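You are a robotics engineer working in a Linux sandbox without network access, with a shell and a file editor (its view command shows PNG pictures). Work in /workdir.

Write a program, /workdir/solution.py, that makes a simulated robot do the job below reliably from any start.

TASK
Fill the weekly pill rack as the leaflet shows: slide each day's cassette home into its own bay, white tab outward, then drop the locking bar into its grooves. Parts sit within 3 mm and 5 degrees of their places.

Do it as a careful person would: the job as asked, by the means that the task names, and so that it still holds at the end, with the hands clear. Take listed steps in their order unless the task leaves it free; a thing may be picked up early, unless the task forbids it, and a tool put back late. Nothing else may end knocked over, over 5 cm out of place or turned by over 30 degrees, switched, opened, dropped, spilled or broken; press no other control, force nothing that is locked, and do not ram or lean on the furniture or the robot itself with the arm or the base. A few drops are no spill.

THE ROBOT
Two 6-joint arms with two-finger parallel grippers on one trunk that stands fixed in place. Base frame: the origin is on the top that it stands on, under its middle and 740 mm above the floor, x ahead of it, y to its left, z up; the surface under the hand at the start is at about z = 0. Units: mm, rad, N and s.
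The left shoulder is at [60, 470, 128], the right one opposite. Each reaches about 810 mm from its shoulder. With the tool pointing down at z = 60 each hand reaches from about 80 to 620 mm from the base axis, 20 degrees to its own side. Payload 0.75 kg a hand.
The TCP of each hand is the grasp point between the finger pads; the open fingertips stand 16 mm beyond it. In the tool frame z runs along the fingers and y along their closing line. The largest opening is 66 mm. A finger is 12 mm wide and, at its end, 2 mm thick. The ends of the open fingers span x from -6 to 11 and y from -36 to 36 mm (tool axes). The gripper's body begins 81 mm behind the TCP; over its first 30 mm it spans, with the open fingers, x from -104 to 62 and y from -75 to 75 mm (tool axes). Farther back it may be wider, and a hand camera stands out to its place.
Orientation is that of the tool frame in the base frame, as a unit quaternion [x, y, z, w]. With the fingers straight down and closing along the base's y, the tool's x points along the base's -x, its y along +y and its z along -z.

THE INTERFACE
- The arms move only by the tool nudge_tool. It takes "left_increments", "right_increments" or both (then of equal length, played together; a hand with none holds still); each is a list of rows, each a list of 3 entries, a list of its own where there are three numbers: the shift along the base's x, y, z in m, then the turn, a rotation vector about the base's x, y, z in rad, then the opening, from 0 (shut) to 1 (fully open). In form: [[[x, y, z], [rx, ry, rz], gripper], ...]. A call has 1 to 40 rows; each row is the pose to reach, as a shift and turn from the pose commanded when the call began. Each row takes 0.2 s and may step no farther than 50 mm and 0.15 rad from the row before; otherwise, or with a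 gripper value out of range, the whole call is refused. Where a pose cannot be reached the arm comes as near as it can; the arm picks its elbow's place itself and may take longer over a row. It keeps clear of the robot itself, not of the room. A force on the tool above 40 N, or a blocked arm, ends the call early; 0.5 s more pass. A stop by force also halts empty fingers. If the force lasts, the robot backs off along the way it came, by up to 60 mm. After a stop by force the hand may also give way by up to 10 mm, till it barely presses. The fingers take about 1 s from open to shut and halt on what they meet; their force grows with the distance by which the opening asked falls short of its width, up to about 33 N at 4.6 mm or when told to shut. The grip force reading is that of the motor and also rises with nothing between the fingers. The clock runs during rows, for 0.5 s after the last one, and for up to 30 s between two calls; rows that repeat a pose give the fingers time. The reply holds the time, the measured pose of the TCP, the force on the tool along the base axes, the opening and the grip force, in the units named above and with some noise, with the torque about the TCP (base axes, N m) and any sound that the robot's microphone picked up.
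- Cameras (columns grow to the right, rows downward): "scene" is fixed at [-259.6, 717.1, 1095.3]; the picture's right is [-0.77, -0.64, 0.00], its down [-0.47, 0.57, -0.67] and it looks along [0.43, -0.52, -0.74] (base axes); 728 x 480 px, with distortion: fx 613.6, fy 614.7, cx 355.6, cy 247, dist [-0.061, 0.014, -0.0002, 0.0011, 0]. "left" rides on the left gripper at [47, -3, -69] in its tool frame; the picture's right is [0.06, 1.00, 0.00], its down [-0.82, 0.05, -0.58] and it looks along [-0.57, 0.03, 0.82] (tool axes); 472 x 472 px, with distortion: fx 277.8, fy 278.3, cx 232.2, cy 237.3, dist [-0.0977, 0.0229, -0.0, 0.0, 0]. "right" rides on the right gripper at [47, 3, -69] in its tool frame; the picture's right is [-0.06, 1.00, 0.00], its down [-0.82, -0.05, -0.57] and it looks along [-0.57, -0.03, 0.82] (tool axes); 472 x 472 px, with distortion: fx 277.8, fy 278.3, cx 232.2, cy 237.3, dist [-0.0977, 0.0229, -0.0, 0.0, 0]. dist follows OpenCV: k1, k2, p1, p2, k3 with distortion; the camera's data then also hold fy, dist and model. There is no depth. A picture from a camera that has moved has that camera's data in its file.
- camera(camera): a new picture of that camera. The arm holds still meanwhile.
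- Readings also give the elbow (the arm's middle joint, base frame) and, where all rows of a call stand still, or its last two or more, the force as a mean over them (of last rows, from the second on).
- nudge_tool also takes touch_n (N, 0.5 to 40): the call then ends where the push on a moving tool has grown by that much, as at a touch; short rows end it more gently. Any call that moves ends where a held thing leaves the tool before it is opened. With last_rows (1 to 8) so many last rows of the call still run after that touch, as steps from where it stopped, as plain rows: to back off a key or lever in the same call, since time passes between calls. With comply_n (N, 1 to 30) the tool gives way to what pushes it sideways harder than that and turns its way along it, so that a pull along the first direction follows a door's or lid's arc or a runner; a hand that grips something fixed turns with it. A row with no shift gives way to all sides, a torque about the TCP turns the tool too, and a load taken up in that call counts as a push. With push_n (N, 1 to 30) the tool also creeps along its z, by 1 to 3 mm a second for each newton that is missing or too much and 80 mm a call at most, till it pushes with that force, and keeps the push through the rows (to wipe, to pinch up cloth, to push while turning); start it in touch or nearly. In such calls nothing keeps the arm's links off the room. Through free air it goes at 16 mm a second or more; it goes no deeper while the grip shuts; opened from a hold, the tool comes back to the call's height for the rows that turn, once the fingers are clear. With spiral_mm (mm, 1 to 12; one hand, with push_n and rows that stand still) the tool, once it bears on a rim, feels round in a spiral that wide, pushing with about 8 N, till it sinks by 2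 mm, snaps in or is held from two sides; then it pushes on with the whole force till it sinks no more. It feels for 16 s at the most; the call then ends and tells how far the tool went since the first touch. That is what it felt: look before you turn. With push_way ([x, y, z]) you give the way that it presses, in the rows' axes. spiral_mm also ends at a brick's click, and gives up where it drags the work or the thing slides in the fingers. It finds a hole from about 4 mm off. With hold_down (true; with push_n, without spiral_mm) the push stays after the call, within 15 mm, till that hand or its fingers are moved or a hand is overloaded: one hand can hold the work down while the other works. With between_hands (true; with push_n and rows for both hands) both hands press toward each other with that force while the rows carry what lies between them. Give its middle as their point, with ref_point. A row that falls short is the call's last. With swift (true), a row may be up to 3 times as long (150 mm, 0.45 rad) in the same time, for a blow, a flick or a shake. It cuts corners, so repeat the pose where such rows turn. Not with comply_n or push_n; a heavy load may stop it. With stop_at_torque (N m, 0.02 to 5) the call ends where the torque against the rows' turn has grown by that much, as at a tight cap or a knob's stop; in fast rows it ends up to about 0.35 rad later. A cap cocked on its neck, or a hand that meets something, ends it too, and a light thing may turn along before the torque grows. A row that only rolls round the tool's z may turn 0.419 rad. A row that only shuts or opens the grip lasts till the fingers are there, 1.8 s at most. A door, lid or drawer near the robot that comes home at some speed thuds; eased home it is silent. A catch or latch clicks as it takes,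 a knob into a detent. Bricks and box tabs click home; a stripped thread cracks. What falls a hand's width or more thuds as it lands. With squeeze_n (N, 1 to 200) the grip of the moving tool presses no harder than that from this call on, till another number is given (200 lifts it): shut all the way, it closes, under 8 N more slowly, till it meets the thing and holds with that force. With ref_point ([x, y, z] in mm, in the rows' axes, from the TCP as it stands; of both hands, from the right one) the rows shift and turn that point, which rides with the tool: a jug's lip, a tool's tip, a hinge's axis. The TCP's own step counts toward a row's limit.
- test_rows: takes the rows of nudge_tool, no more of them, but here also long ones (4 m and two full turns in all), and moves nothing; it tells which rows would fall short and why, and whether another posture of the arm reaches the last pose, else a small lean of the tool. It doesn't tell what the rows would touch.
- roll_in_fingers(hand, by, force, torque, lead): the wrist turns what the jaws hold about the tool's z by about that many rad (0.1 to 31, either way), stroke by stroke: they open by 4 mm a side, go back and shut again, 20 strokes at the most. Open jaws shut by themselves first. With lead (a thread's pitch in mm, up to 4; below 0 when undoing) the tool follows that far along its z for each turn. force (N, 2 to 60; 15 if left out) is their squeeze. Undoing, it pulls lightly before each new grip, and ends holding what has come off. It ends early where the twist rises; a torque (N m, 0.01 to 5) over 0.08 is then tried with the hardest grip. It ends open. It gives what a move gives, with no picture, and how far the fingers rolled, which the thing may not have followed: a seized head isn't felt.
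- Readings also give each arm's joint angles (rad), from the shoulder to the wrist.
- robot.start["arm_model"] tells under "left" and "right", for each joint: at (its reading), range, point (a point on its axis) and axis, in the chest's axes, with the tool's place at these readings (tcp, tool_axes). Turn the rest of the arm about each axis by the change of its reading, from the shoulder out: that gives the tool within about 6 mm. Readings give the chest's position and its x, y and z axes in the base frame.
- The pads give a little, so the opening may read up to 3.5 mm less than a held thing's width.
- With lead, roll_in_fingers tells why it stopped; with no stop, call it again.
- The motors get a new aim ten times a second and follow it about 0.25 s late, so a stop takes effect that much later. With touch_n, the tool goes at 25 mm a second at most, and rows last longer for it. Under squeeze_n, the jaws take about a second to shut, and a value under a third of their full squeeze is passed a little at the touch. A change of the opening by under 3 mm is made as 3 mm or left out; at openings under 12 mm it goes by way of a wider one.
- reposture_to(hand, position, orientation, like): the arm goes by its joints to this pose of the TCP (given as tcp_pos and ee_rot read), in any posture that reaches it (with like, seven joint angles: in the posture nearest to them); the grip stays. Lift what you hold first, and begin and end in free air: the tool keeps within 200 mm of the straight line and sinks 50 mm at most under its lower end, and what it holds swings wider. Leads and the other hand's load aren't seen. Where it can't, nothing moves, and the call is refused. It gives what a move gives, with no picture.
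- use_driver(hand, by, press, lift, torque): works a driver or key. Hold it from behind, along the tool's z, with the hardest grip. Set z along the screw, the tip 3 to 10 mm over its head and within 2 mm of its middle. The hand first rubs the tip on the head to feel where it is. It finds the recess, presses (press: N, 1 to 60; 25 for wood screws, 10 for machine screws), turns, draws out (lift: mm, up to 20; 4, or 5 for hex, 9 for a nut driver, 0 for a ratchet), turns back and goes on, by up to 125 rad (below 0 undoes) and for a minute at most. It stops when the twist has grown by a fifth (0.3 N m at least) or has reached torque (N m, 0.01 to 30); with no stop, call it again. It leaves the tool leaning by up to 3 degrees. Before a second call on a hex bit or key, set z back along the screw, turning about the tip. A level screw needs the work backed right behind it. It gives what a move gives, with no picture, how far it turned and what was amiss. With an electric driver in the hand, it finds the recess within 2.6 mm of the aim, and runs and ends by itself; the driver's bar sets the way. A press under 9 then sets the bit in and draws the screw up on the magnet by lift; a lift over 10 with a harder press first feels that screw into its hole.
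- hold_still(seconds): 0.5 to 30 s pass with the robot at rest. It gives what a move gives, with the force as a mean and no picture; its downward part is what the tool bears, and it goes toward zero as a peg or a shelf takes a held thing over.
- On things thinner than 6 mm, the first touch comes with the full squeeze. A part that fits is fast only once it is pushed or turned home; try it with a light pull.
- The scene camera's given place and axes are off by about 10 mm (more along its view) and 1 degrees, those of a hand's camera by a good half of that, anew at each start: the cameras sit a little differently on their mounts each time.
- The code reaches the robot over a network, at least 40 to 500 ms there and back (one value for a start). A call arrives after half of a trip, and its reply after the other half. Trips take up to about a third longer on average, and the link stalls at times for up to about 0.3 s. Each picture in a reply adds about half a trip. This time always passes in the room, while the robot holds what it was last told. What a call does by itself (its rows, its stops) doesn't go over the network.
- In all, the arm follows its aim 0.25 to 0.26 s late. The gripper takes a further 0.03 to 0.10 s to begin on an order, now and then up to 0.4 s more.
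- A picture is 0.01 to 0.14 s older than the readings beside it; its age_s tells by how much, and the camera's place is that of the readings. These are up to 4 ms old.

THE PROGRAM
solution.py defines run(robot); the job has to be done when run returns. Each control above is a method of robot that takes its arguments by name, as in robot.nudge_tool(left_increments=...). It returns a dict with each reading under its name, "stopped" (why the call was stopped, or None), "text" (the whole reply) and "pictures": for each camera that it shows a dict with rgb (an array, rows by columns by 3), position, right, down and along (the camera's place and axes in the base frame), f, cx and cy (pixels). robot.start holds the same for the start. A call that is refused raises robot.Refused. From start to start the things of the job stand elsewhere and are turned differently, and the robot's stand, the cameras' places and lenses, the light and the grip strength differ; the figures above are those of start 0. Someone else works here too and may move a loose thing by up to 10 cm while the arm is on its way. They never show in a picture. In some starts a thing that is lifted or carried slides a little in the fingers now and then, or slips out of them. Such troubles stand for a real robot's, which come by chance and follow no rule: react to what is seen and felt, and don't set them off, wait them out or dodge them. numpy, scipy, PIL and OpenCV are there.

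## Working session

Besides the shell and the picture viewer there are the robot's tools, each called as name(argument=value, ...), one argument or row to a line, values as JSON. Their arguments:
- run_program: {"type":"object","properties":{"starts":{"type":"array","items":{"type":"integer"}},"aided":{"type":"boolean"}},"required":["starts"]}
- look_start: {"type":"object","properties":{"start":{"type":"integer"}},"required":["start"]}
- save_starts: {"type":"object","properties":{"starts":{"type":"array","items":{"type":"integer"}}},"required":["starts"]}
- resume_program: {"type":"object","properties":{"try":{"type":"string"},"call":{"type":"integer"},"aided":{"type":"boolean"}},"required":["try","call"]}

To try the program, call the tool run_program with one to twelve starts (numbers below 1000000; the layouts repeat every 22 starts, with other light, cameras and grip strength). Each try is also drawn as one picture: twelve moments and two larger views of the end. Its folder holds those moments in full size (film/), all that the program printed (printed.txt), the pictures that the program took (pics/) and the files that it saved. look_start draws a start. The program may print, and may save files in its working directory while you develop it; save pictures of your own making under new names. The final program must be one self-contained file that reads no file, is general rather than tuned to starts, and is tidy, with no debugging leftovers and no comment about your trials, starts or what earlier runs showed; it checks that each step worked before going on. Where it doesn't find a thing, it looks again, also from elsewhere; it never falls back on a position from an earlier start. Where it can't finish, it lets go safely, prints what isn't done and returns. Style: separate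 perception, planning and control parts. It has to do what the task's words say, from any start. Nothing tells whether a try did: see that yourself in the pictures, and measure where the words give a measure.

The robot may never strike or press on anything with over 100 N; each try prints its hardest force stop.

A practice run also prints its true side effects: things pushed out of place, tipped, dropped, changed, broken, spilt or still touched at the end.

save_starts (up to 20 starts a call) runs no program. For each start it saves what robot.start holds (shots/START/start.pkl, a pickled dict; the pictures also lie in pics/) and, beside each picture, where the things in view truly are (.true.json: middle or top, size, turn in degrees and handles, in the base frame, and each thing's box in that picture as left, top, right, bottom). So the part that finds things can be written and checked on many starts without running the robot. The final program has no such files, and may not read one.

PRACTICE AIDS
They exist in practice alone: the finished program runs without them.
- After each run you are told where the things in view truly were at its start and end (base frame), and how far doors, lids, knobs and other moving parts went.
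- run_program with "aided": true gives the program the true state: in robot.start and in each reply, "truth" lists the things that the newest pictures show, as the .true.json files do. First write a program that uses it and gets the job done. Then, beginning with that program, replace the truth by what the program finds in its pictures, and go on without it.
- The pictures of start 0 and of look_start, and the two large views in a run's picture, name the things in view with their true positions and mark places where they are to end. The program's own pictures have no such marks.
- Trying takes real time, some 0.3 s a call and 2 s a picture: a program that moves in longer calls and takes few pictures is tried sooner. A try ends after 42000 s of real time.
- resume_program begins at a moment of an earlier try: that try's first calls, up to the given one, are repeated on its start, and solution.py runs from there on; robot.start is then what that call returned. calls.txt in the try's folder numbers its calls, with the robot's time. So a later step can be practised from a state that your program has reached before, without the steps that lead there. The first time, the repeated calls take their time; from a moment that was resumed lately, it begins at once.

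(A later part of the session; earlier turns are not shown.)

```bash
cd /workdir && cat src/60_plan.py
```

```text
# ======================================================================================
# Planning
# ======================================================================================

ROBOT_BOXES = np.array([box((-80, 50), (-50, 50), (0, 70)), box((-200, 30), (-30, 30), (70, 700)),
                        box((-100, 120), (410, 530), (0, 170)),
                        box((-100, 120), (-530, -410), (0, 170))])
HAND_POINTS = np.concatenate([box_points(box((-104, 62), (-75, 75), (-140, -81)), 25),
                              box_points(box((28, 78), (-24, 24), (-100, -56)), 17),
                              box_points(box((-50, 50), (-45, 45), (-260, -140)), 35)])
CARRY_HEIGHT, TRAVEL_HEIGHT = 42.0, 64.0  # of a load's underside, and of empty fingertips
HOVER, STROKE_HOVER = 54.0, 40.0  # above a grasp and a push, for the last look
LANE = box((-150, 150), (-205, MOUTH), (0, 50))  # in the rack's frame, to be kept free
PARTS, FIXTURES = (*DAYS, BAR), ("robot", LEAFLET)
ENTRY_YAW, SLID_IN = 0.17, 32.0  # how a cassette enters its bay, and how far in it is let go
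BAR_LEAN, SEATED = 0.28, POST_TOP - FLOOR


@functools.lru_cache(64)
def hand_points(opening):
    """Points on the gripper, in the tool frame; the first 24 are on the fingers' ends."""
    fingers = [(x, side * (opening / 2 + y), FINGERTIP[2] - h)
               for h in (0, 6, 13, 21, 30, 40, 52, 66, 82) for side in (-1, 1)
               for x in np.linspace(-1 - 0.37 * h, 10 + 0.25 * h, 4)
               for y in np.linspace(0, 2 + 0.47 * h, 3)]
    return np.r_[fingers, HAND_POINTS]


def swing(model, start, end, parts):
    """Poses on the way from one tool pose to another, going round the shoulder."""
    first, last = model.joints(start), model.joints(end)
    foot = apply(model.base, model.built.shoulder)[:2]
    tools = np.array([model.tool(first + part * (last - first)) for part in parts])
    radii = np.interp(parts, (0, 1), [np.linalg.norm(p[:2, 3] - foot) for p in (start, end)])
    outward = tools[:, :2, 3] - foot
    tools[:, :2, 3] = foot + outward * (radii / np.linalg.norm(outward, axis=1))[:, None]
    tools[:, 2, 3] = np.interp(parts, (0, 1), (start[2, 3], end[2, 3]))
    return list(tools)


@dataclass
class Grasp:
    tool: np.ndarray  # in the thing's frame, as the fingers close
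    held: np.ndarray  # the same once the pads have squared the thing up
    fits: bool  # whether the thing can be put into the rack with it
    cost: float


@functools.cache
def grasps_of(name):
    """The ways to take a thing, the plainest first."""
    spots = [(0, 0, SIGN_LOW - 2)] if name == BAR else [(0, -19, 5), (0, 2, 5), (0, 24, 5)]
    grasps = []
    for (k, spot), about, pitch, roll in itertools.product(
            enumerate(spots), (0, 1), (0, 0.2, -0.2, 0.45, -0.45), (0, 0.14, -0.14, 0.26, -0.26)):
        held = tool_pose(spot, np.pi / 2 + about * np.pi, pitch)
        rolled = shift(0, 0, 14 * abs(roll)) @ shift(*spot) @ turn(1, roll) @ pose(held[:3, :3])
        fits = k == 0 and not about and not roll and abs(pitch) < 0.3
        grasps.append(Grasp(rolled @ shift(*-FINGERTIP), held @ shift(*-FINGERTIP), fits,
                            2 * abs(pitch) + 8 * abs(roll) + 0.1 * about + 0.05 * k**3))
    return sorted(grasps, key=lambda grasp: grasp.cost)


def width_of(name):
    return 2 * (SIGN_HALF if name == BAR else CASSETTE_HALF)


def lead_side(day):
    """The side of the nose's corner that enters first; the tail swings to the same side."""
    return (1, -1, 1, -1, 1, 1, -1)[DAYS.index(day)]


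def at_bay(day, depth, aside=0.0, height=0.0, yaw=0.0, dip=0.02):
    """A cassette's pose in the rack's frame, by the middle of its nose's lower edge."""
    side = lead_side(day)
    return (shift(bay_x(day) + side * aside, MOUTH + depth, FLOOR + height)
            @ turn(2, side * yaw) @ turn(0, -dip) @ shift(0, -NOSE))


def at_grooves(sunk, across=0.3, lean=0.0, along=0.0):
    """The bar's pose in the rack's frame; it leans about the grooves' upper front edge."""
    return (shift(along, GROOVE - GROOVE_HALF + across, POST_TOP) @ turn(0, lean)
            @ shift(0, ROD_HALF, -sunk))


def fitting_poses(name):
    """The poses in the rack's frame through which a held thing is put in."""
    if name == BAR:
        return [at_grooves(-20, 9, BAR_LEAN), at_grooves(3, -2, BAR_LEAN), at_grooves(SEATED)]
    return [at_bay(name, -12, -1, 40, ENTRY_YAW), at_bay(name, -12, -1, 1, ENTRY_YAW),
            at_bay(name, -6, -2, 0, ENTRY_YAW), at_bay(name, 6, 2, 0, ENTRY_YAW),
            at_bay(name, SLID_IN)]


class Stroke:
    """A push with shut fingers along the y of a frame on a thing.

    Places along it are those of the fingers' leading edge.  The hand leans away from what
    it pushes; `backward` has it push with the side that bears the camera.
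    """

    def __init__(self, frame, lean, backward):
        heading, edge, taper = (-np.pi / 2, 9, 0.25) if backward else (np.pi / 2, -1, 0.37)
        self.frame = frame
        self.tool = (tool_pose((0, 0, 0), heading, -lean if backward else lean)
                     @ shift(-edge, 0, -FINGERTIP[2]))
        self.heel = 10 * np.sin(lean)  # how much lower the trailing edge is
        self.recess = np.tan(lean - np.arctan(taper))  # of the leading face, per mm of height
        self.start = self.end = self.height = 0.0

    def under_cover(self):
        """How far the edge is past the cover's rim when the leading face meets that."""
        return min(self.recess * (z - self.height) for z in (CEILING, RACK_TOP))

    def at(self, y, raised=0.0):
        return self.frame @ shift(0, y, self.height + raised) @ self.tool


def tail_strokes(day, depth):
    """Ways to push a cassette along its bay by its tail face, with the depth that each reaches."""
    for way in ((0.6, False), (0.5, False), (0.55, True), (0.35, False), (0.25, True),
                (0.15, False), (0.05, True), (0, False)):
        stroke = Stroke(shift(0.97 * bay_x(day)), *way)
        stroke.height = FLOOR + stroke.heel + TAB_TOP + 4
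        reached = min(HOME, MOUTH + stroke.under_cover() - TAIL)
        stroke.start, stroke.end = depth + TAB_END - 6, reached + TAIL + 1
        yield stroke, reached


def cassette_strokes(day, depth):
    """Ways to push a cassette home: by its tail face, or by its tab for the last bit."""
    yield from (stroke for stroke, reached in tail_strokes(day, depth) if reached > depth + 5)
    for way in ((0.22, False), (0.1, True), (0.2, True)) if depth > HOME - 14 else ():
        stroke = Stroke(shift(0.97 * bay_x(day)), *way)
        stroke.height = FLOOR + stroke.heel + 1.3
        stroke.start, stroke.end = depth + TAB_END - 6, HOME + TAB_END + 1
        yield stroke


def contacts_of(name):
    """Frames on a thing's sides, with y pointing in, at which it can be shoved."""
    if name == RACK:
        front, back, half, xs, ys = MOUTH, RACK_BACK, COVER_HALF, (-96, -50, 0, 50, 96), (-15, 15, 50)
    else:
        front, back, half, xs, ys = TAIL, NOSE, CASSETTE_HALF, (0,), (-32, 4, 40)
    return ([flat_pose(x, y, yaw) for x in xs for y, yaw in ((front, 0), (back, np.pi))]
            + [flat_pose(side * half, y, side * np.pi / 2) for y in ys for side in (-1, 1)])


def shove_strokes(name, contact, length):
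    for way in ((0.3, False), (0.2, True), (0.1, False), (0, True), (-0.15, False), (-0.25, True)):
        stroke = Stroke(contact, *way)
        stroke.height = RACK_TOP - 9 if name == RACK else CASSETTE_TOP / 2
        touch = min(stroke.recess * 10, 0)
        stroke.start, stroke.end = touch - 11, touch + length
        yield stroke


def shoved(name, contact, length):
    """Where a shove leaves a thing, in its own frame, if the fingers don't slide on it."""
    radius, where = 110 if name == RACK else 45, np.eye(4)
    step = contact[:3, 1] * length / 5
    for _ in range(5):
        across = np.cross(Z, where[:3, :3] @ contact[:3, 3])
        spin = across @ step / (radius**2 + across @ across)
        where = shift(*step - spin * across) @ where @ turn(2, spin)
    return where


def bay_viewpoints(x):
    """Tool poses in the rack's frame that show the mouths of the bays about an x."""
    for y, pitch, aside in itertools.product((-90, -70), (0.25, 0.05, -0.15), (0, 0.4, -0.4)):
        yield tool_pose((x + 20 * aside, y, 58), np.pi / 2 + aside, pitch) @ shift(*-FINGERTIP)


class Planner:
    """Chooses hands, grasps, places and ways.  `spare` scales the margins that are asked for."""

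    def __init__(self, models, poses):
        self.models, self.poses = models, poses

    def supposing(self, name, where, without=()):
        poses = {other: self.poses[other] for other in self.poses if other not in without}
        return Planner(self.models, {**poses, name: where})

    # ---- reach and room ----

    def reaches(self, hand, tool, spare=1.0):
        model = self.models[hand]
        joints, limits = model.joints(tool), model.built.limits
        straightness = joints[2] + model.errors[2] - model.built.kink
        return (joints[4] > 0.3 and straightness > 0.15 + 0.2 * spare
                and (np.abs(joints - limits.mean(1)) < np.ptp(limits, axis=1) / 2 - 0.06 * spare).all())

    def gaps(self, points, ignore=()):
        """The distance of points from each thing, up to 60 mm."""
        gaps = {"robot": box_distance(points[:, None], ROBOT_BOXES).min()}
        for name, where in self.poses.items():
            if name not in ignore:
                local, shape = apply(inverse(where), points), SHAPES[name]
                near = local[box_distance(local, shape.bounds) < 60]
                gaps[name] = box_distance(near[:, None], shape.boxes).min() if len(near) else 60.0
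        return gaps

    def clearance(self, points, ignore=()):
        return min(self.gaps(points, ignore).values())

    def passes(self, hand, tools, points, spare=0.7, ignore=()):
        return all(self.reaches(hand, tool, spare) for tool in tools) and all(
            self.clearance(apply(tool, points), ignore) > 2 + 2 * spare**3 for tool in tools)

    # ---- ways ----

    def _raised(self, hand, tool, points, height, back):
        """The tool lifted till its lowest point has the height, and drawn in till it reaches."""
        tool = shift(-back, 0, max(0, height - apply(tool, points)[:, 2].min())) @ tool
        inward = self.models[hand].built.shoulder[:2] - tool[:2, 3]
        steps = (shift(*k * inward / np.linalg.norm(inward)) @ tool for k in range(0, 160, 8))
        return next((step for step in steps if self.reaches(hand, step, 0.1)), tool)

    def _way(self, hand, vias):
        return [tool for a, b in zip(vias, vias[1:]) for tool in swing(
            self.models[hand], a, b, np.linspace(0, 1, 2 + int(remoteness(a, b) / 12)))]

    def _detours(self, hand, start, end, load):
        """Poses to pass through so that a load is mostly over the bare table, the best first."""
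        def cost(middle):
            way = self._way(hand, [start, *middle, end])
            below = np.array([apply(tool, load) for tool in way]) * (1, 1, 0) + 3 * Z
            over = sum((box_distance(apply(inverse(where), below), SHAPES[name].bounds) < 10).mean(1)
                       for name, where in self.poses.items())
            return np.sum(1 + 25 * over)

        halfway = swing(self.models[hand], start, end, [0.5])[0]
        vias = [shift(x, y) @ halfway for x, y in itertools.product(range(-200, 201, 50), repeat=2)]
        return sorted([()] + [(via,) for via in vias if self.reaches(hand, via)], key=cost)[:6]

    def route(self, hand, start, end, points, load=None):
        """Tool poses to swing through: up, across clear of everything, and down."""
        ends = [self.gaps(apply(tool, points)) for tool in (start, end)]
        tries = []
        if load is not None:
            tries += itertools.product([18], self._detours(hand, start, end, load[::7]), [0],
                                       (CARRY_HEIGHT, 52, TRAVEL_HEIGHT))
        tries += itertools.product((18, 8), [()], (0, 70, 140), (TRAVEL_HEIGHT, 90, 140, 200, 280))
        for margin, middle, back, height in tries:
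            stops = [(start, 0), (start, back), *((via, 0) for via in middle), (end, back), (end, 0)]
            vias = [self._raised(hand, tool, points, height, by) for tool, by in stops]
            needed = {name: min(margin, ends[0][name] - 2, ends[1][name] - 2)
                      if name in FIXTURES else margin for name in ends[0]}
            if all(self.reaches(hand, via, 0) for via in vias[2:-2]) and all(
                    gap > needed[name] for tool in self._way(hand, vias)
                    for name, gap in self.gaps(apply(tool, points)).items()):
                return vias + [end]
        raise Trouble(f"no free way for the {hand} hand")

    # ---- looking ----

    def viewpoints(self, hand, spot, distance):
        """Tool poses from which the camera sees a spot between the fingers, the plainest first."""
        model = self.models[hand]
        bearing = np.arctan2(*(spot - model.built.shoulder)[1::-1])
        in_tool = apply(model.mount, distance * np.array([0, -0.05, 1]))
        ways = itertools.product((0, 0.4, -0.4, 0.8, -0.8, 1.3, -1.3), (-0.25, 0, 0.25, 0.5, -0.45))
        for aside, pitch in sorted(ways, key=lambda way: abs(way[0]) + 1.5 * abs(way[1] + 0.1)):
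            tool = tool_pose(spot, bearing + aside, pitch) @ shift(*-in_tool)
            placed = apply(tool, hand_points(FULL_OPENING))
            if (self.reaches(hand, tool) and placed[:, 2].min() > HOVER
                    and self.clearance(placed) > 15 and self._keeps_off_leaflet(placed)):
                yield tool

    def _keeps_off_leaflet(self, points):
        """Until the leaflet is found, the hands stay near the robot or above its height."""
        unknown = box((440, 2000), (-2000, 2000), (0, LEAFLET_TOP + 20))
        return LEAFLET in self.poses or box_distance(points, unknown).min() > 0

    def rack_viewpoints(self, hands, x, spare=0.7):
        tools = (self.poses[RACK] @ tool for tool in bay_viewpoints(x))
        return ((hand, tool) for tool in tools for hand in hands
                if self.passes(hand, [tool], hand_points(FULL_OPENING), spare))

    # ---- grasps and places ----

    def opening_for(self, hand, name, tool, spare=1.0, tight=False):
        """The opening with which a hand can come down on a grasp, or None.

        In a tight spot the fingers' sloping backs may ease loose neighbours aside.
        """
        above, needed = shift(z=HOVER) @ tool, 2 + 2 * spare
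        if not (self.reaches(hand, tool, spare) and self.reaches(hand, above, 0.7 * spare)):
            return None
        for leeway, extra in ((0, 20), (0, 14), (0, 9), (3, 9), (8, 9))[:5 if tight else 3]:
            opening = min(width_of(name) + extra, FULL_OPENING)
            points = hand_points(opening)
            if all(gap > needed - (0 if other in FIXTURES else leeway) for p in (tool, above)
                   for other, gap in self.gaps(apply(p, points), [name]).items()) and (
                    self.clearance(apply(tool, points[:24]), [name]) > needed):
                return opening
        return None

    def picks(self, name, where, ways=None, spare=1.0, tight=False):
        """The hands and grasps that can take a thing at a pose."""
        for hand, grasp in ways or ((h, g) for g in grasps_of(name) for h in HANDS):
            if self.opening_for(hand, name, where @ grasp.tool, spare, tight):
                yield hand, grasp

    def lane_gaps(self, name, grasp):
        """The room that each thing leaves for putting one in with a grasp."""
        points = np.r_[apply(grasp.held, hand_points(width_of(name) + 12)), SHAPES[name].skin]
        return self.gaps(np.concatenate([apply(self.poses[RACK] @ where, points)
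                                         for where in fitting_poses(name)]), [name, RACK])

    def fitting_ways(self, name, spare=1.0):
        """The hands and grasps that can put a thing in, once loose parts are out of the way."""
        for grasp in (grasp for grasp in grasps_of(name) if grasp.fits):
            tools = [self.poses[RACK] @ where @ grasp.held for where in fitting_poses(name)]
            hands = [hand for hand in HANDS if all(self.reaches(hand, tool, spare) for tool in tools)]
            if hands and min(map(self.lane_gaps(name, grasp).get, FIXTURES)) > 6 * spare**2:
                yield from ((hand, grasp) for hand in hands)

    def free_places(self, name, near, off_lane=True):
        """Poses on the table with room around them, nearest first."""
        spots = np.stack(np.meshgrid(np.arange(120, 521, 20), np.arange(-440, 441, 20)), -1)
        spots = np.c_[spots.reshape(-1, 2), np.full(spots.size // 2, 11)]
        spine = np.linspace(-1, 1, 9)[:, None] * (BAR_HALF * X if name == BAR else NOSE * Y)
        obstacles = [(where, SHAPES[other].boxes) for other, where in self.poses.items()
                     if other != name] + [(np.eye(4), ROBOT_BOXES)]
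        if off_lane:
            obstacles.append((self.poses[RACK], grown([LANE], -15)))
        places = []
        for yaw in yaw_of(self.poses[RACK]) + np.radians(np.arange(-150, 181, 30)):
            points = spots[:, None] + apply(turn(2, yaw), spine)
            room = np.min([box_distance(apply(inverse(where), points)[:, :, None], boxes).min((1, 2))
                           for where, boxes in obstacles], axis=0)
            turned = np.arccos(np.cos(yaw - yaw_of(near)))
            costs = np.linalg.norm(spots - near[:3, 3], axis=1) + 30 * turned
            costs += 8 * np.maximum(60 - room, 0)
            places += [(cost, *spot[:2], yaw) for cost, spot in zip(costs[room > 32], spots[room > 32])]
        return (flat_pose(*place[1:]) for place in sorted(places))

    def relocation(self, name, picks, in_the_way):
        """One of the picks, and a free place from which the thing can then be put in.

        A thing that is in the way only has to leave the rack's lane.
        """
        where, onward = self.poses[name], list(self.fitting_ways(name))
        plain = [way for way in onward if way[1] is onward[0][1]]
        for ways, dearer in [(plain, 0.5), (onward, 9)] + [([], 9)] * in_the_way if picks else ():
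            for place in self.free_places(name, where, off_lane=in_the_way):
                if not ways or any(self.picks(name, place, ways, spare=1.6)):
                    for hand, grasp in picks:
                        if grasp.cost < picks[0][1].cost + dearer and self.opening_for(
                                hand, name, place @ grasp.held, spare=1.2):
                            return hand, grasp, place
        return None

    def resting_place(self, hand, name, in_hand, points, near):
        """Where a hand can lay down what it holds: where it came from, if that is free."""
        for place in itertools.chain([near], self.free_places(name, near)):
            tools = [shift(z=z) @ place @ inverse(in_hand) for z in (0, HOVER)]
            if self.passes(hand, tools, points, 0.3):
                return place
        raise Trouble(f"no place for the {name}")

    # ---- pushes ----

    def stroke(self, hands, name, strokes, spare=0.7):
        """The first of some strokes on a thing that one of the hands can make, or None."""
        where = self.poses[name]
        for stroke, hand in itertools.product(strokes, hands):
            above = [where @ stroke.at(y, STROKE_HOVER) for y in (stroke.start, stroke.end - 10)]
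            low = [where @ stroke.at(y) for y in np.linspace(stroke.start, stroke.end, 4)]
            if (self.passes(hand, above, hand_points(FULL_OPENING), spare, [name])
                    and self.passes(hand, low, hand_points(0), spare, [name])):
                return hand, stroke
        return None

    def _pushable(self, day, spare):
        for stroke, reached in tail_strokes(day, MOUTH + SLID_IN - NOSE):
            if self.stroke(HANDS, RACK, [stroke], spare):
                return bool(self.stroke(HANDS, RACK, cassette_strokes(day, min(reached, HOME - 2)),
                                        spare))
        return False

    def workable(self, names, rack=None, spare=1.0):
        """Whether the hands can put these things in, were the rack at a pose and the table clear."""
        bare = self.supposing(RACK, self.poses[RACK] if rack is None else rack, without=PARTS)
        return all(any(bare.fitting_ways(name, spare)) for name in names) and all(
            bare._pushable(name, 0.9 * spare) and any(bare.rack_viewpoints(HANDS, bay_x(name), spare))
            for name in names if name in DAYS)

    def rack_place(self, names):
        """The nearest pose of the rack at which there is ample room to put these things in."""
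        moves = itertools.product(range(-160, 161, 20), range(-160, 161, 20), np.arange(-6, 7) * 0.15)
        for move in sorted(moves, key=lambda move: np.hypot(*move[:2]) + 110 * abs(move[2])):
            rack = self.poses[RACK] @ flat_pose(*move)
            if (self.clearance(apply(rack, SHAPES[RACK].skin[::5]), (*PARTS, RACK)) > 15
                    and self.workable(names, rack, spare=1.5)):
                return rack
        raise Trouble("the bays are out of reach")

    def shoves(self, hands, name, ignore=()):
        """The shoves that can be given to a thing: hand, stroke, and the move that it makes."""
        where, skin = self.poses[name], SHAPES[name].skin[::3]
        before = self.gaps(apply(where, skin), [name, *ignore])
        for contact in contacts_of(name):
            for length in (10, 20, 32, 46, 62, 80, 105):
                move = shoved(name, contact, length)
                after = self.gaps(apply(where @ move, skin), [name, *ignore])
                way = self.stroke(hands, name, shove_strokes(name, contact, length))
                if not way or any(after[other] < min(8, before[other] - 2) for other in after):
                    break
                yield (*way, move)

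    def shove_toward(self, hands, target):
        """The shove that, with one more, brings the rack nearest to a pose; None if none helps."""
        goal = inverse(self.poses[RACK]) @ target

        def miss(moves):
            return np.linalg.norm((moves - goal)[..., :2, [0, 3]] * (110, 1), axis=(-2, -1))

        for ignore in ((), PARTS):
            shoves = list(self.shoves(hands, RACK, ignore))
            moves = np.array([np.eye(4)] + [shove[2] for shove in shoves])
            misses = miss(moves[:, None] @ moves).min(1) + 0.3 * miss(moves)
            if misses.min() < 0.7 * misses[0]:
                return shoves[misses.argmin() - 1]
        return None

    def freeing_shove(self, hands, day):
        """A shove after which a cassette can be taken, else the longest; None if there is none."""
        shoves = sorted(self.shoves(hands, day), key=lambda shove: remoteness(np.eye(4), shove[2]))
        for shove in shoves:
            if any(self.picks(day, self.poses[day] @ shove[2], spare=2.0)):
                return shove
        return shoves[-1] if shoves else None
```

```bash
cd /workdir && cat src/30_fit.py src/40_find.py
```

```text
# ======================================================================================
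# Perception: fitting a shape to a picture of a hand camera
# ======================================================================================

GLARE = 0.3  # pixels


def sample(image, pixels):
    if pixels.size == 0:
        return np.zeros(pixels.shape[:-1], image.dtype)
    pixels = pixels.astype(np.float32)
    return cv2.remap(image, pixels[..., 0], pixels[..., 1], cv2.INTER_LINEAR,
                     borderMode=cv2.BORDER_REPLICATE)


def square(size):
    return np.ones((size, size), np.uint8)


class Lens:
    def __init__(self, picture):
        self.size = np.array(picture["rgb"].shape[1::-1])
        self.focal = np.array([picture["f"], picture.get("fy", picture["f"])])
        self.centre = np.array([picture["cx"], picture["cy"]])
        self.k1, self.k2 = picture.get("dist", (0.0, 0.0))[:2]
        self.rays, self.fine_rays = self._ray_grid(1), self._ray_grid(2)
        self.widest = (self.rays[..., :2] ** 2).sum(-1).max()
        self.pinhole = np.c_[self.focal[0] * X, self.focal[1] * Y, np.r_[self.centre + 30, 1]]
        cells = np.dstack([*np.meshgrid(*map(np.arange, self.size + 60)), np.ones(self.size + 60)])
        self.bent = self.project(cells @ np.linalg.inv(self.pinhole).T).astype(np.float32)

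    def _stretch(self, radius2):
        return 1 + self.k1 * radius2 + self.k2 * radius2**2

    def _ray_grid(self, fineness):
        axes = [(np.arange(n * fineness) + 0.5) / fineness - 0.5 for n in self.size]
        seen = (np.stack(np.meshgrid(*axes), -1) - self.centre) / self.focal
        ray = seen
        for _ in range(10):
            ray = seen / self._stretch((ray**2).sum(-1, keepdims=True))
        return np.dstack([ray, np.ones(ray.shape[:2])]).astype(np.float32)

    def project(self, points):
        """Pixels of points in the camera's frame; those behind it land far outside."""
        ray = points[..., :2] / np.maximum(points[..., 2:], 1e-3)
        radius2 = np.minimum((ray**2).sum(-1, keepdims=True), self.widest)
        return np.clip(ray * self._stretch(radius2) * self.focal + self.centre, -1e4, 1e4)

    def straighten(self, image):
        """The image as the pinhole would show it."""
        return cv2.remap(image, self.bent, None, cv2.INTER_LINEAR)

    def inside(self, pixels, border=3):
        return ((pixels > border) & (pixels < self.size - 1 - border)).all(-1)

    def sensitivity(self, points, directions):
        """How far points move along picture directions with a small motion of their thing."""
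        pixels = self.project(points)
        by_shift = np.stack([((self.project(points + 0.01 * axis) - pixels) * directions).sum(1)
                             for axis in (X, Y, Z)], 1) / 0.01
        return np.c_[by_shift, np.cross(points, by_shift)]


class View:
    """A picture of a hand camera, with the joint readings that go with it."""

    def __init__(self, hand, lens, model, picture, opening):
        self.hand, self.lens, self.model, self.opening = hand, lens, model, opening
        self.joints = model.built.backward(given_camera_pose(picture) @ inverse(model.given_mount))
        self.rgb = cv2.GaussianBlur(picture["rgb"].astype(np.float32), (0, 0), 0.7)
        self.grey = self.rgb.mean(2)
        self.blind = self.finger_mask()
        open_rgb = self.rgb[self.blind == 0]
        self.level = np.median(open_rgb.mean(1))
        self.white = np.median(open_rgb / (open_rgb.mean(1, keepdims=True) + 1), axis=0)
        reddish = cv2.GaussianBlur(self.rgb @ np.float32([0.6, 0.3, 0.1]), (0, 0), 0.4)
        paper = cv2.morphologyEx(reddish, cv2.MORPH_CLOSE, square(17))
        self.ink = 1 - reddish / np.maximum(paper, 20)

    def days(self):
        """For each pixel, the number of the day whose colour it has, or -1."""
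        hue, saturation, value = cv2.split(cv2.cvtColor(self.rgb / self.white, cv2.COLOR_RGB2HSV))
        nearest = np.cos(np.radians(hue)[..., None] - list(HUES.values())).argmax(2)
        return np.where((saturation > 0.22) & (saturation * value > 0.1 * self.level), nearest, -1)

    @property
    def camera(self):
        return self.model.camera(self.joints)

    def finger_mask(self):
        """1 where the fingers hide the view."""
        to_camera = inverse(self.model.mount)

        def beyond(a, b, inner):
            normal = np.cross(apply(to_camera, a), apply(to_camera, b))
            normal *= np.sign(normal @ apply(to_camera, inner))
            return self.lens.rays @ normal.astype(np.float32) > 0

        mask = False
        for side in (-1, 1):
            root, far, near, flank = finger_outline(self.opening, side)
            inner = (root + far + near + flank) / 4
            wedge = beyond(far, near, inner) & beyond(near, flank, inner)
            mask |= beyond(root, far, inner) & (wedge | beyond(*FINGER_ROOT, root))
        return cv2.dilate(mask.astype(np.uint8), square(7))

    def colour(self, hue):
        """How strongly each pixel leans toward a hue; zero for white, grey and black."""
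        weights = np.cos(hue - np.radians([0, 120, 240])) / self.white
        return self.rgb @ weights.astype(np.float32)

    def warmth(self):
        """Red less blue, whatever the shade; the grey bar is cooler than the grey table."""
        rgb = cv2.GaussianBlur(self.rgb / self.white, (0, 0), 0.6)
        return np.clip((rgb[..., 0] - rgb[..., 2]) / (rgb.mean(2) + 5), -0.3, 0.3)

    def channel(self, name):
        if name == BAR:
            return 2 * self.level * self.warmth + 0.5 * self.grey
        return self.colour(HUES[name]) if name in DAYS else self.grey

    def unlike(self, points):
        """How far each pixel's colour is from the one seen at some points."""
        pixels = self.lens.project(points)
        colour = np.median(sample(self.rgb, pixels[None, self.lens.inside(pixels)])[0], axis=0)
        return np.linalg.norm(self.rgb - colour, axis=2) / np.float32(np.sqrt(3))

    def shows(self, pixels):
        return self.lens.inside(pixels) & (sample(self.blind, pixels[None])[0] == 0)


@dataclass
class Fit:
    """A thing's pose in the camera's frame, and how well the picture bears it out."""

    pose: np.ndarray
    information: np.ndarray
    seen: float = 0.0  # part of its edges that are in view
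    matched: float = 0.0  # part of those that were found
    likeness: float = 0.0  # of its print, if it has one
    roughness: float = 0.2  # how far the model may be from the real thing

    @property
    def merit(self):
        return self.matched + self.likeness

    def covariance(self):
        floor = carried(spread(self.roughness, self.roughness / 120), self.pose)
        return np.linalg.inv(0.1 * self.information + np.linalg.inv(spread(200, 1.0))) + floor


def covered(points, covers):
    """Which points in the camera's frame lie behind other things, given as (pose, boxes)."""
    hidden = np.zeros(len(points), bool)
    for where, boxes in covers:
        back = inverse(where)
        hidden |= behind_boxes(apply(back, points), back[:3, 3], boxes)
    return hidden


def edges_in_view(view, shape, where, covers=()):
    """Points, pixels, picture normals and expected signs of the visible edge samples."""
    eye = inverse(where)[:3, 3]
    facing = np.einsum("nkc,nc->nk", shape.faces, eye - shape.points)
    chosen = (facing.prod(1) <= 0) & ~behind_boxes(shape.points, eye, grown(shape.boxes, -0.15))
    points = apply(where, shape.points[chosen])
    pixels = view.lens.project(points)
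    along, rising = (view.lens.project(points + 0.5 * way[chosen] @ where[:3, :3].T) - pixels
                     for way in (shape.along, shape.rising))
    length = np.linalg.norm(along, axis=1)
    normals = np.c_[-along[:, 1], along[:, 0]] / (length[:, None] + 1e-9)
    signs = np.sign((rising * normals).sum(1))
    ok = view.shows(pixels) & (length > 0.08) & ~covered(points, covers)
    return points[ok], pixels[ok], normals[ok], signs[ok], ok.sum() / max(len(ok), 1)


def edge_offsets(view, image, pixels, normals, signs, reach):
    """Distance along each normal to the likeliest edge; NaN where there is none."""
    steps = np.arange(-reach - 1, reach + 1.01, 0.5)
    line = pixels[:, None] + steps[:, None] * normals[:, None]
    aside = normals[:, None, ::-1] * (-1.2, 1.2)
    profile = sum(sample(image, line + k * aside) for k in (-1, 0, 1)) / 3
    slope = (profile[:, 2:] - profile[:, :-2]) * signs[:, None] / view.level
    before, here, after = slope[:, :-2], slope[:, 1:-1], slope[:, 2:]
    peak = (here >= before) & (here > after) & (here > 0.015)
    peak &= sample(view.blind, line[:, 2:-2]) == 0
    merit = peak * np.sqrt(np.clip(here, 0, 0.15)) * np.exp(-1.4 * (steps[2:-2] / reach) ** 2)
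    best = np.arange(len(pixels)), merit.argmax(1)
    curve = np.minimum(before[best] - 2 * here[best] + after[best], -1e-9)
    offsets = steps[2:-2][best[1]] + 0.25 * (before[best] - after[best]) / curve
    return np.where(merit[best] > 0, offsets, np.nan)


def meet_plane(rays, plane):
    """Where a camera's rays meet a frame's x-y plane: the spots on it, and the rays' lengths."""
    camera = inverse(plane).astype(np.float32)
    ways = rays @ camera[:3, :3].T
    length = -camera[2, 3] / np.minimum(ways[..., 2], -1e-3)
    return ways[..., :2] * length[..., None] + camera[:2, 3], length


def print_residuals(view, ink, where, blur, covers):
    """Compare a print with the picture: sensitivities, residuals and likeness."""
    lens, plane = view.lens, where @ ink.frame
    spots, length = meet_plane(lens.rays, plane)
    on_print = (np.abs(spots) < ink.half - 1.5).all(2) & (length > 0) & (view.blind == 0)
    on_print = cv2.erode(on_print.astype(np.uint8), square(5))
    left, top, width, height = cv2.boundingRect(on_print)
    if min(width, height) < 10:
        return None
    part = np.s_[top:top + height, left:left + width]
    spots = meet_plane(lens.fine_rays[2 * top:2 * (top + height), 2 * left:2 * (left + width)],
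                       plane)[0]
    drawn = cv2.resize(sample(ink.image, (spots + ink.half) / ink.step - 0.5), (width, height),
                       interpolation=cv2.INTER_AREA)
    drawn = cv2.GaussianBlur(drawn, (0, 0), np.hypot(1.1, blur))
    usable = on_print[part].astype(np.float32)
    seen = view.ink[part] * usable
    if blur:
        seen = cv2.GaussianBlur(seen, (0, 0), blur)
    slope = np.dstack([cv2.Sobel(drawn, -1, 1, 0), cv2.Sobel(drawn, -1, 0, 1)]) / 8
    chosen = (usable > 0) & ((np.linalg.norm(slope, axis=2) > 0.012 / (1 + blur)) | (drawn > 0.1))
    points = (lens.rays[part][chosen] * length[part][chosen, None]).astype(float)
    free = ~covered(points, covers)
    if free.sum() < 100:
        return None
    drawn, seen = (v[chosen][free] - v[chosen][free].mean() for v in (drawn, seen))
    likeness = drawn @ seen / (np.linalg.norm(drawn) * np.linalg.norm(seen) + 1e-9)
    gain = max(likeness, 0.5) * seen.std() / drawn.std() + 1e-6
    return lens.sensitivity(points[free], slope[chosen][free]), seen / gain - drawn, likeness


def robust_step(terms, prior, drift):
    """The motion that best explains some residuals, and the information that they hold.

    A seventh unknown takes up the glare that shifts all edges toward their darker side.
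    """
    step = np.zeros(7)
    for _ in range(3):
        information, pull = np.diag([0] * 6 + [1 / GLARE**2]), np.r_[prior @ drift, 0]
        for slopes, misses, weight, scale in terms:
            weights = weight / (1 + ((misses + slopes @ step) / scale) ** 2)
            information += slopes.T @ (slopes * weights[:, None])
            pull += slopes.T @ (weights * misses)
        step = -np.linalg.solve(information + np.pad(prior, (0, 1)), pull)
    shared = information[6, :6]
    return step[:6], information[:6, :6] - np.outer(shared, shared) / information[6, 6]


def fit_shape(view, shape, image, guess, uncertainty, reach=6, covers=()):
    """Refine a pose in the camera's frame from coarse to fine, starting `reach` pixels off."""
    fit = Fit(guess, np.zeros((6, 6)))
    prior = np.linalg.inv(uncertainty)
    for radius in [r for r in (28, 20, 14, 10, 8, 6, 4, 3) if r <= reach] + [2, 2, 2]:
        points, pixels, normals, signs, fit.seen = edges_in_view(view, shape, fit.pose, covers)
        terms, blur = [], (radius - 2) / 2
        if len(points) >= 8:
            offsets = edge_offsets(view, image, pixels, normals, signs, radius)
            found = ~np.isnan(offsets)
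            fit.matched = np.sum(np.abs(offsets[found]) < 1.3) / len(offsets)
            slopes = np.c_[view.lens.sensitivity(points, normals), signs]
            terms.append((slopes[found], -offsets[found], 1.0, max(0.4, radius / 5)))
        printed = shape.printed and print_residuals(view, shape.pattern, fit.pose, blur, covers)
        fit.likeness = printed[2] if printed else 0.0
        if printed:
            terms.append((np.pad(printed[0], ((0, 0), (0, 1))), printed[1], 12 * (1 + blur) ** 2, 0.15))
        if not terms:
            return Fit(guess, np.zeros((6, 6)))
        step, fit.information = robust_step(terms, prior, to_motion(fit.pose @ inverse(guess)))
        fit.pose = from_motion(step) @ fit.pose
    return fit


def fit_thing(view, name, guess, uncertainty, reach=6, covers=(), plain_ground=True):
    image = view.channel(name)
    if name == BAR and not plain_ground:
        image = view.unlike(apply(guess, np.linspace((-90, 0, 6), (90, 0, 6), 40)))
    fit = fit_shape(view, SHAPES[name], image, guess, uncertainty, reach, covers)
    fit.roughness = {RACK: 0.2 if fit.seen > 0.35 else 0.5, LEAFLET: 3.0}.get(name, 0.7)
    return fit


def fit_fingers(view):
    """The tool's pose in its camera's frame, from the outline of the fingers."""
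    view.blind[:] = 0
    shape, guess = finger_shape(view.opening), inverse(view.model.mount)
    starts = [shift(x, y) @ guess for x, y in itertools.product((-4, 0, 4), repeat=2)]
    fits = [fit_shape(view, shape, view.grey, start, spread(4, 0.009), 20) for start in starts]
    return max(fits, key=lambda fit: fit.matched)


# ======================================================================================
# Perception: finding a thing whose place is not known
# ======================================================================================

WORK_AREA = box((-20, 700), (-700, 700), (-50, 400))
ON_TABLE = np.diag([30, 30, 0.1, 0.002, 0.002, 0.3]) ** 2  # what is known of a thing lying flat
ROUGHLY = spread(6, 0.06)  # how well a search places a thing


def search(view, camera, image, pattern, step, trials, reach, count):
    """The best poses of a pattern in an image that is zero where it tells nothing.

    Each trial pose is varied within the pattern's plane by up to `reach` along x and y.
    """
    straight = view.lens.straighten(np.where(view.blind, 0, image).astype(np.float32))
    template = pattern.coarse(step)
    border = np.round(np.array(reach) / step).astype(int)
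    size = template.shape[::-1] + 2 * border
    from_cells = np.c_[step * X, step * Y, np.r_[(1 - size) * step / 2, 0]]
    chequer = 0.03 * (np.indices(size[::-1], np.float32).sum(0) % 2)  # keeps blanks from matching
    found = []
    for trial in trials:
        plane = inverse(camera) @ trial @ pattern.frame
        warp = view.lens.pinhole @ (plane[:3, :3] @ from_cells + np.outer(plane[:3, 3], Z))
        flat = cv2.warpPerspective(straight, warp, tuple(size),
                                   flags=cv2.INTER_LINEAR | cv2.WARP_INVERSE_MAP)
        scores = cv2.matchTemplate(flat + chequer, template, cv2.TM_CCOEFF_NORMED)
        for _ in range(count):
            _, score, _, cell = cv2.minMaxLoc(scores)
            cv2.circle(scores, cell, 10, -1, -1)
            slide = shift(*(cell - border) * step)
            found.append((score, trial @ pattern.frame @ slide @ inverse(pattern.frame)))
    best = []
    for score, where in sorted(found, key=lambda item: -item[0]):
        if score > 0.3 and len(best) < count and box_distance(where[:3, 3], WORK_AREA) < 0:
            if all(remoteness(other, where) > 25 for other in best):
                best.append(where)
    return best


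def middle_of_view(camera):
    """A spot on the table in the middle of what a hand camera sees well."""
    ahead = camera[:2, 2] / np.linalg.norm(camera[:2, 2])
    return camera[:2, 3] + 0.6 * camera[2, 3] * ahead


def rack_guesses(view, camera):
    trials = [flat_pose(*middle_of_view(camera), yaw) for yaw in np.radians(np.arange(0, 360, 5))]
    return search(view, camera, view.ink, SHAPES[RACK].pattern, 2.5, trials, (280, 280), 3)


def leaflet_guesses(view, camera):
    """The leaflet stands ahead of the robot and faces it."""
    trials = [flat_pose(0, camera[1, 3], yaw) @ shift(0, distance)
              for yaw in np.radians(np.arange(-120, -59, 4))
              for distance in np.arange(max(camera[0, 3] + 150, 400), 800, 12)]
    return search(view, camera, view.ink, SHAPES[LEAFLET].pattern, 4, trials, (400, 12), 2)


def bar_guesses(view, camera):
    coded = np.round(128 + 400 * np.where(view.blind, 0, view.warmth)).astype(np.uint8)
    coolness = np.clip((cv2.medianBlur(coded, 81) - np.float32(coded)) / 100, 0, 0.3)
    coolness *= cv2.dilate(np.uint8(view.days >= 0), square(7)) == 0
    trials = [flat_pose(*middle_of_view(camera), yaw) for yaw in np.radians(np.arange(0, 180, 2))]
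    return search(view, camera, coolness, SHAPES[BAR].pattern, 2.5, trials, (300, 300), 4)


def colour_patches(view, camera, day):
    """The patches of a day's colour in the work area: a mask, and their spots on the table."""
    spots, length = meet_plane(view.lens.rays, inverse(camera) @ shift(z=CASSETTE_TOP / 2))
    near = (spots > WORK_AREA[0, :2]).all(2) & (spots < WORK_AREA[1, :2]).all(2)
    mask = (view.days == DAYS.index(day)) & near & (view.blind == 0)
    mask = cv2.morphologyEx(mask.astype(np.uint8), cv2.MORPH_CLOSE, square(5))
    patches = []
    for contour in cv2.findContours(mask, cv2.RETR_EXTERNAL, cv2.CHAIN_APPROX_SIMPLE)[0]:
        hull = cv2.convexHull(contour)[:, 0]
        cv2.fillConvexPoly(mask, hull, 1)
        outline = spots[hull[:, 1], hull[:, 0]]
        if len(hull) > 3 and 200 < cv2.contourArea(outline) < 12000:
            patches.append((cv2.contourArea(outline), cv2.minAreaRect(outline)[0]))
    return mask, [spot for _, spot in sorted(patches, reverse=True)[:3]]


def cassette_guesses(view, camera, day):
    """From the side a cassette shows as a patch, from above as a label with a thin rim."""
    mask, spots = colour_patches(view, camera, day)
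    tint = np.clip(view.channel(day) / view.level, 0, 0.3)
    about, guesses = shift(0, TAIL + NOSE) @ turn(2, np.pi), []
    for spot in spots:
        trials = [flat_pose(*spot, yaw) for yaw in np.radians(np.arange(0, 360, 6))]
        for guess in search(view, camera, mask, SHAPES[day].pattern, 2, trials[:30], (50, 50), 1):
            guesses += [guess, guess @ about]
        guesses += search(view, camera, tint, CASSETTE_LID, 2, trials, (60, 60), 1)
    return guesses


def guesses_for(name, view, camera):
    if name in DAYS:
        return cassette_guesses(view, camera, name)
    return {RACK: rack_guesses, LEAFLET: leaflet_guesses, BAR: bar_guesses}[name](view, camera)


def values_at(view, image, where, corners, covers):
    """Picture values over a flat patch of a thing; none unless a fair part of it shows."""
    points = apply(where, box_points(box(*corners), 1.5))
    pixels = view.lens.project(points)
    pixels = pixels[view.shows(pixels) & ~covered(points, covers)]
    return sample(image, pixels[None])[0] if len(pixels) > 0.3 * len(points) else np.zeros(0)


def label_at_tail(view, day, where, covers):
    """Whether a cassette's top is coloured at the tail and clear beyond; None if it is hidden."""
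    label, window = (values_at(view, view.channel(day), where, ((-10, 10), ys, [CASSETTE_TOP] * 2),
                               covers)
                     for ys in ((TAIL + 1, LABEL_END - 1), (LABEL_END + 4, NOSE - 5)))
    if not (label.size and window.size):
        return None
    return bool(np.percentile(label, 65) > max(1.7 * np.percentile(window, 65), 0.1 * view.level))


def cool_on_table(view, where, covers):
    """Whether a bar's rod is cooler all along than what is on both sides of it, and no lighter."""
    lines = [((-115, 115), (y, y), (z, z)) for y, z in ((0, ROD_TOP / 2), (-24, 0), (24, 0))]
    rod, *sides = (values_at(view, view.warmth, where, line, covers) for line in lines)
    if not all(values.size for values in (rod, *sides)):
        return False
    shade, *around = (np.median(values_at(view, view.grey, where, line, covers)) for line in lines)
    return (np.percentile(rod, 80) < min(map(np.median, sides)) - 0.02 and np.median(rod) > -0.29
            and shade < 1.05 * max(around))


def looks_like(view, name, where, covers):
    if name == BAR:
        return cool_on_table(view, where, covers)
    return name not in DAYS or label_at_tail(view, name, where, covers)


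def convincing(name, fit, followed=False):
    """A glimpse of the rack's edges will do where the map has foretold them."""
    if name == RACK and followed and 0.05 < fit.seen < 0.35 and fit.matched > 0.6:
        return True
    if SHAPES[name].printed:
        return fit.likeness > (0.85 if name == RACK else 0.6)
    return fit.matched > (0.65 if name == BAR else 0.55) and fit.seen > 0.4
```

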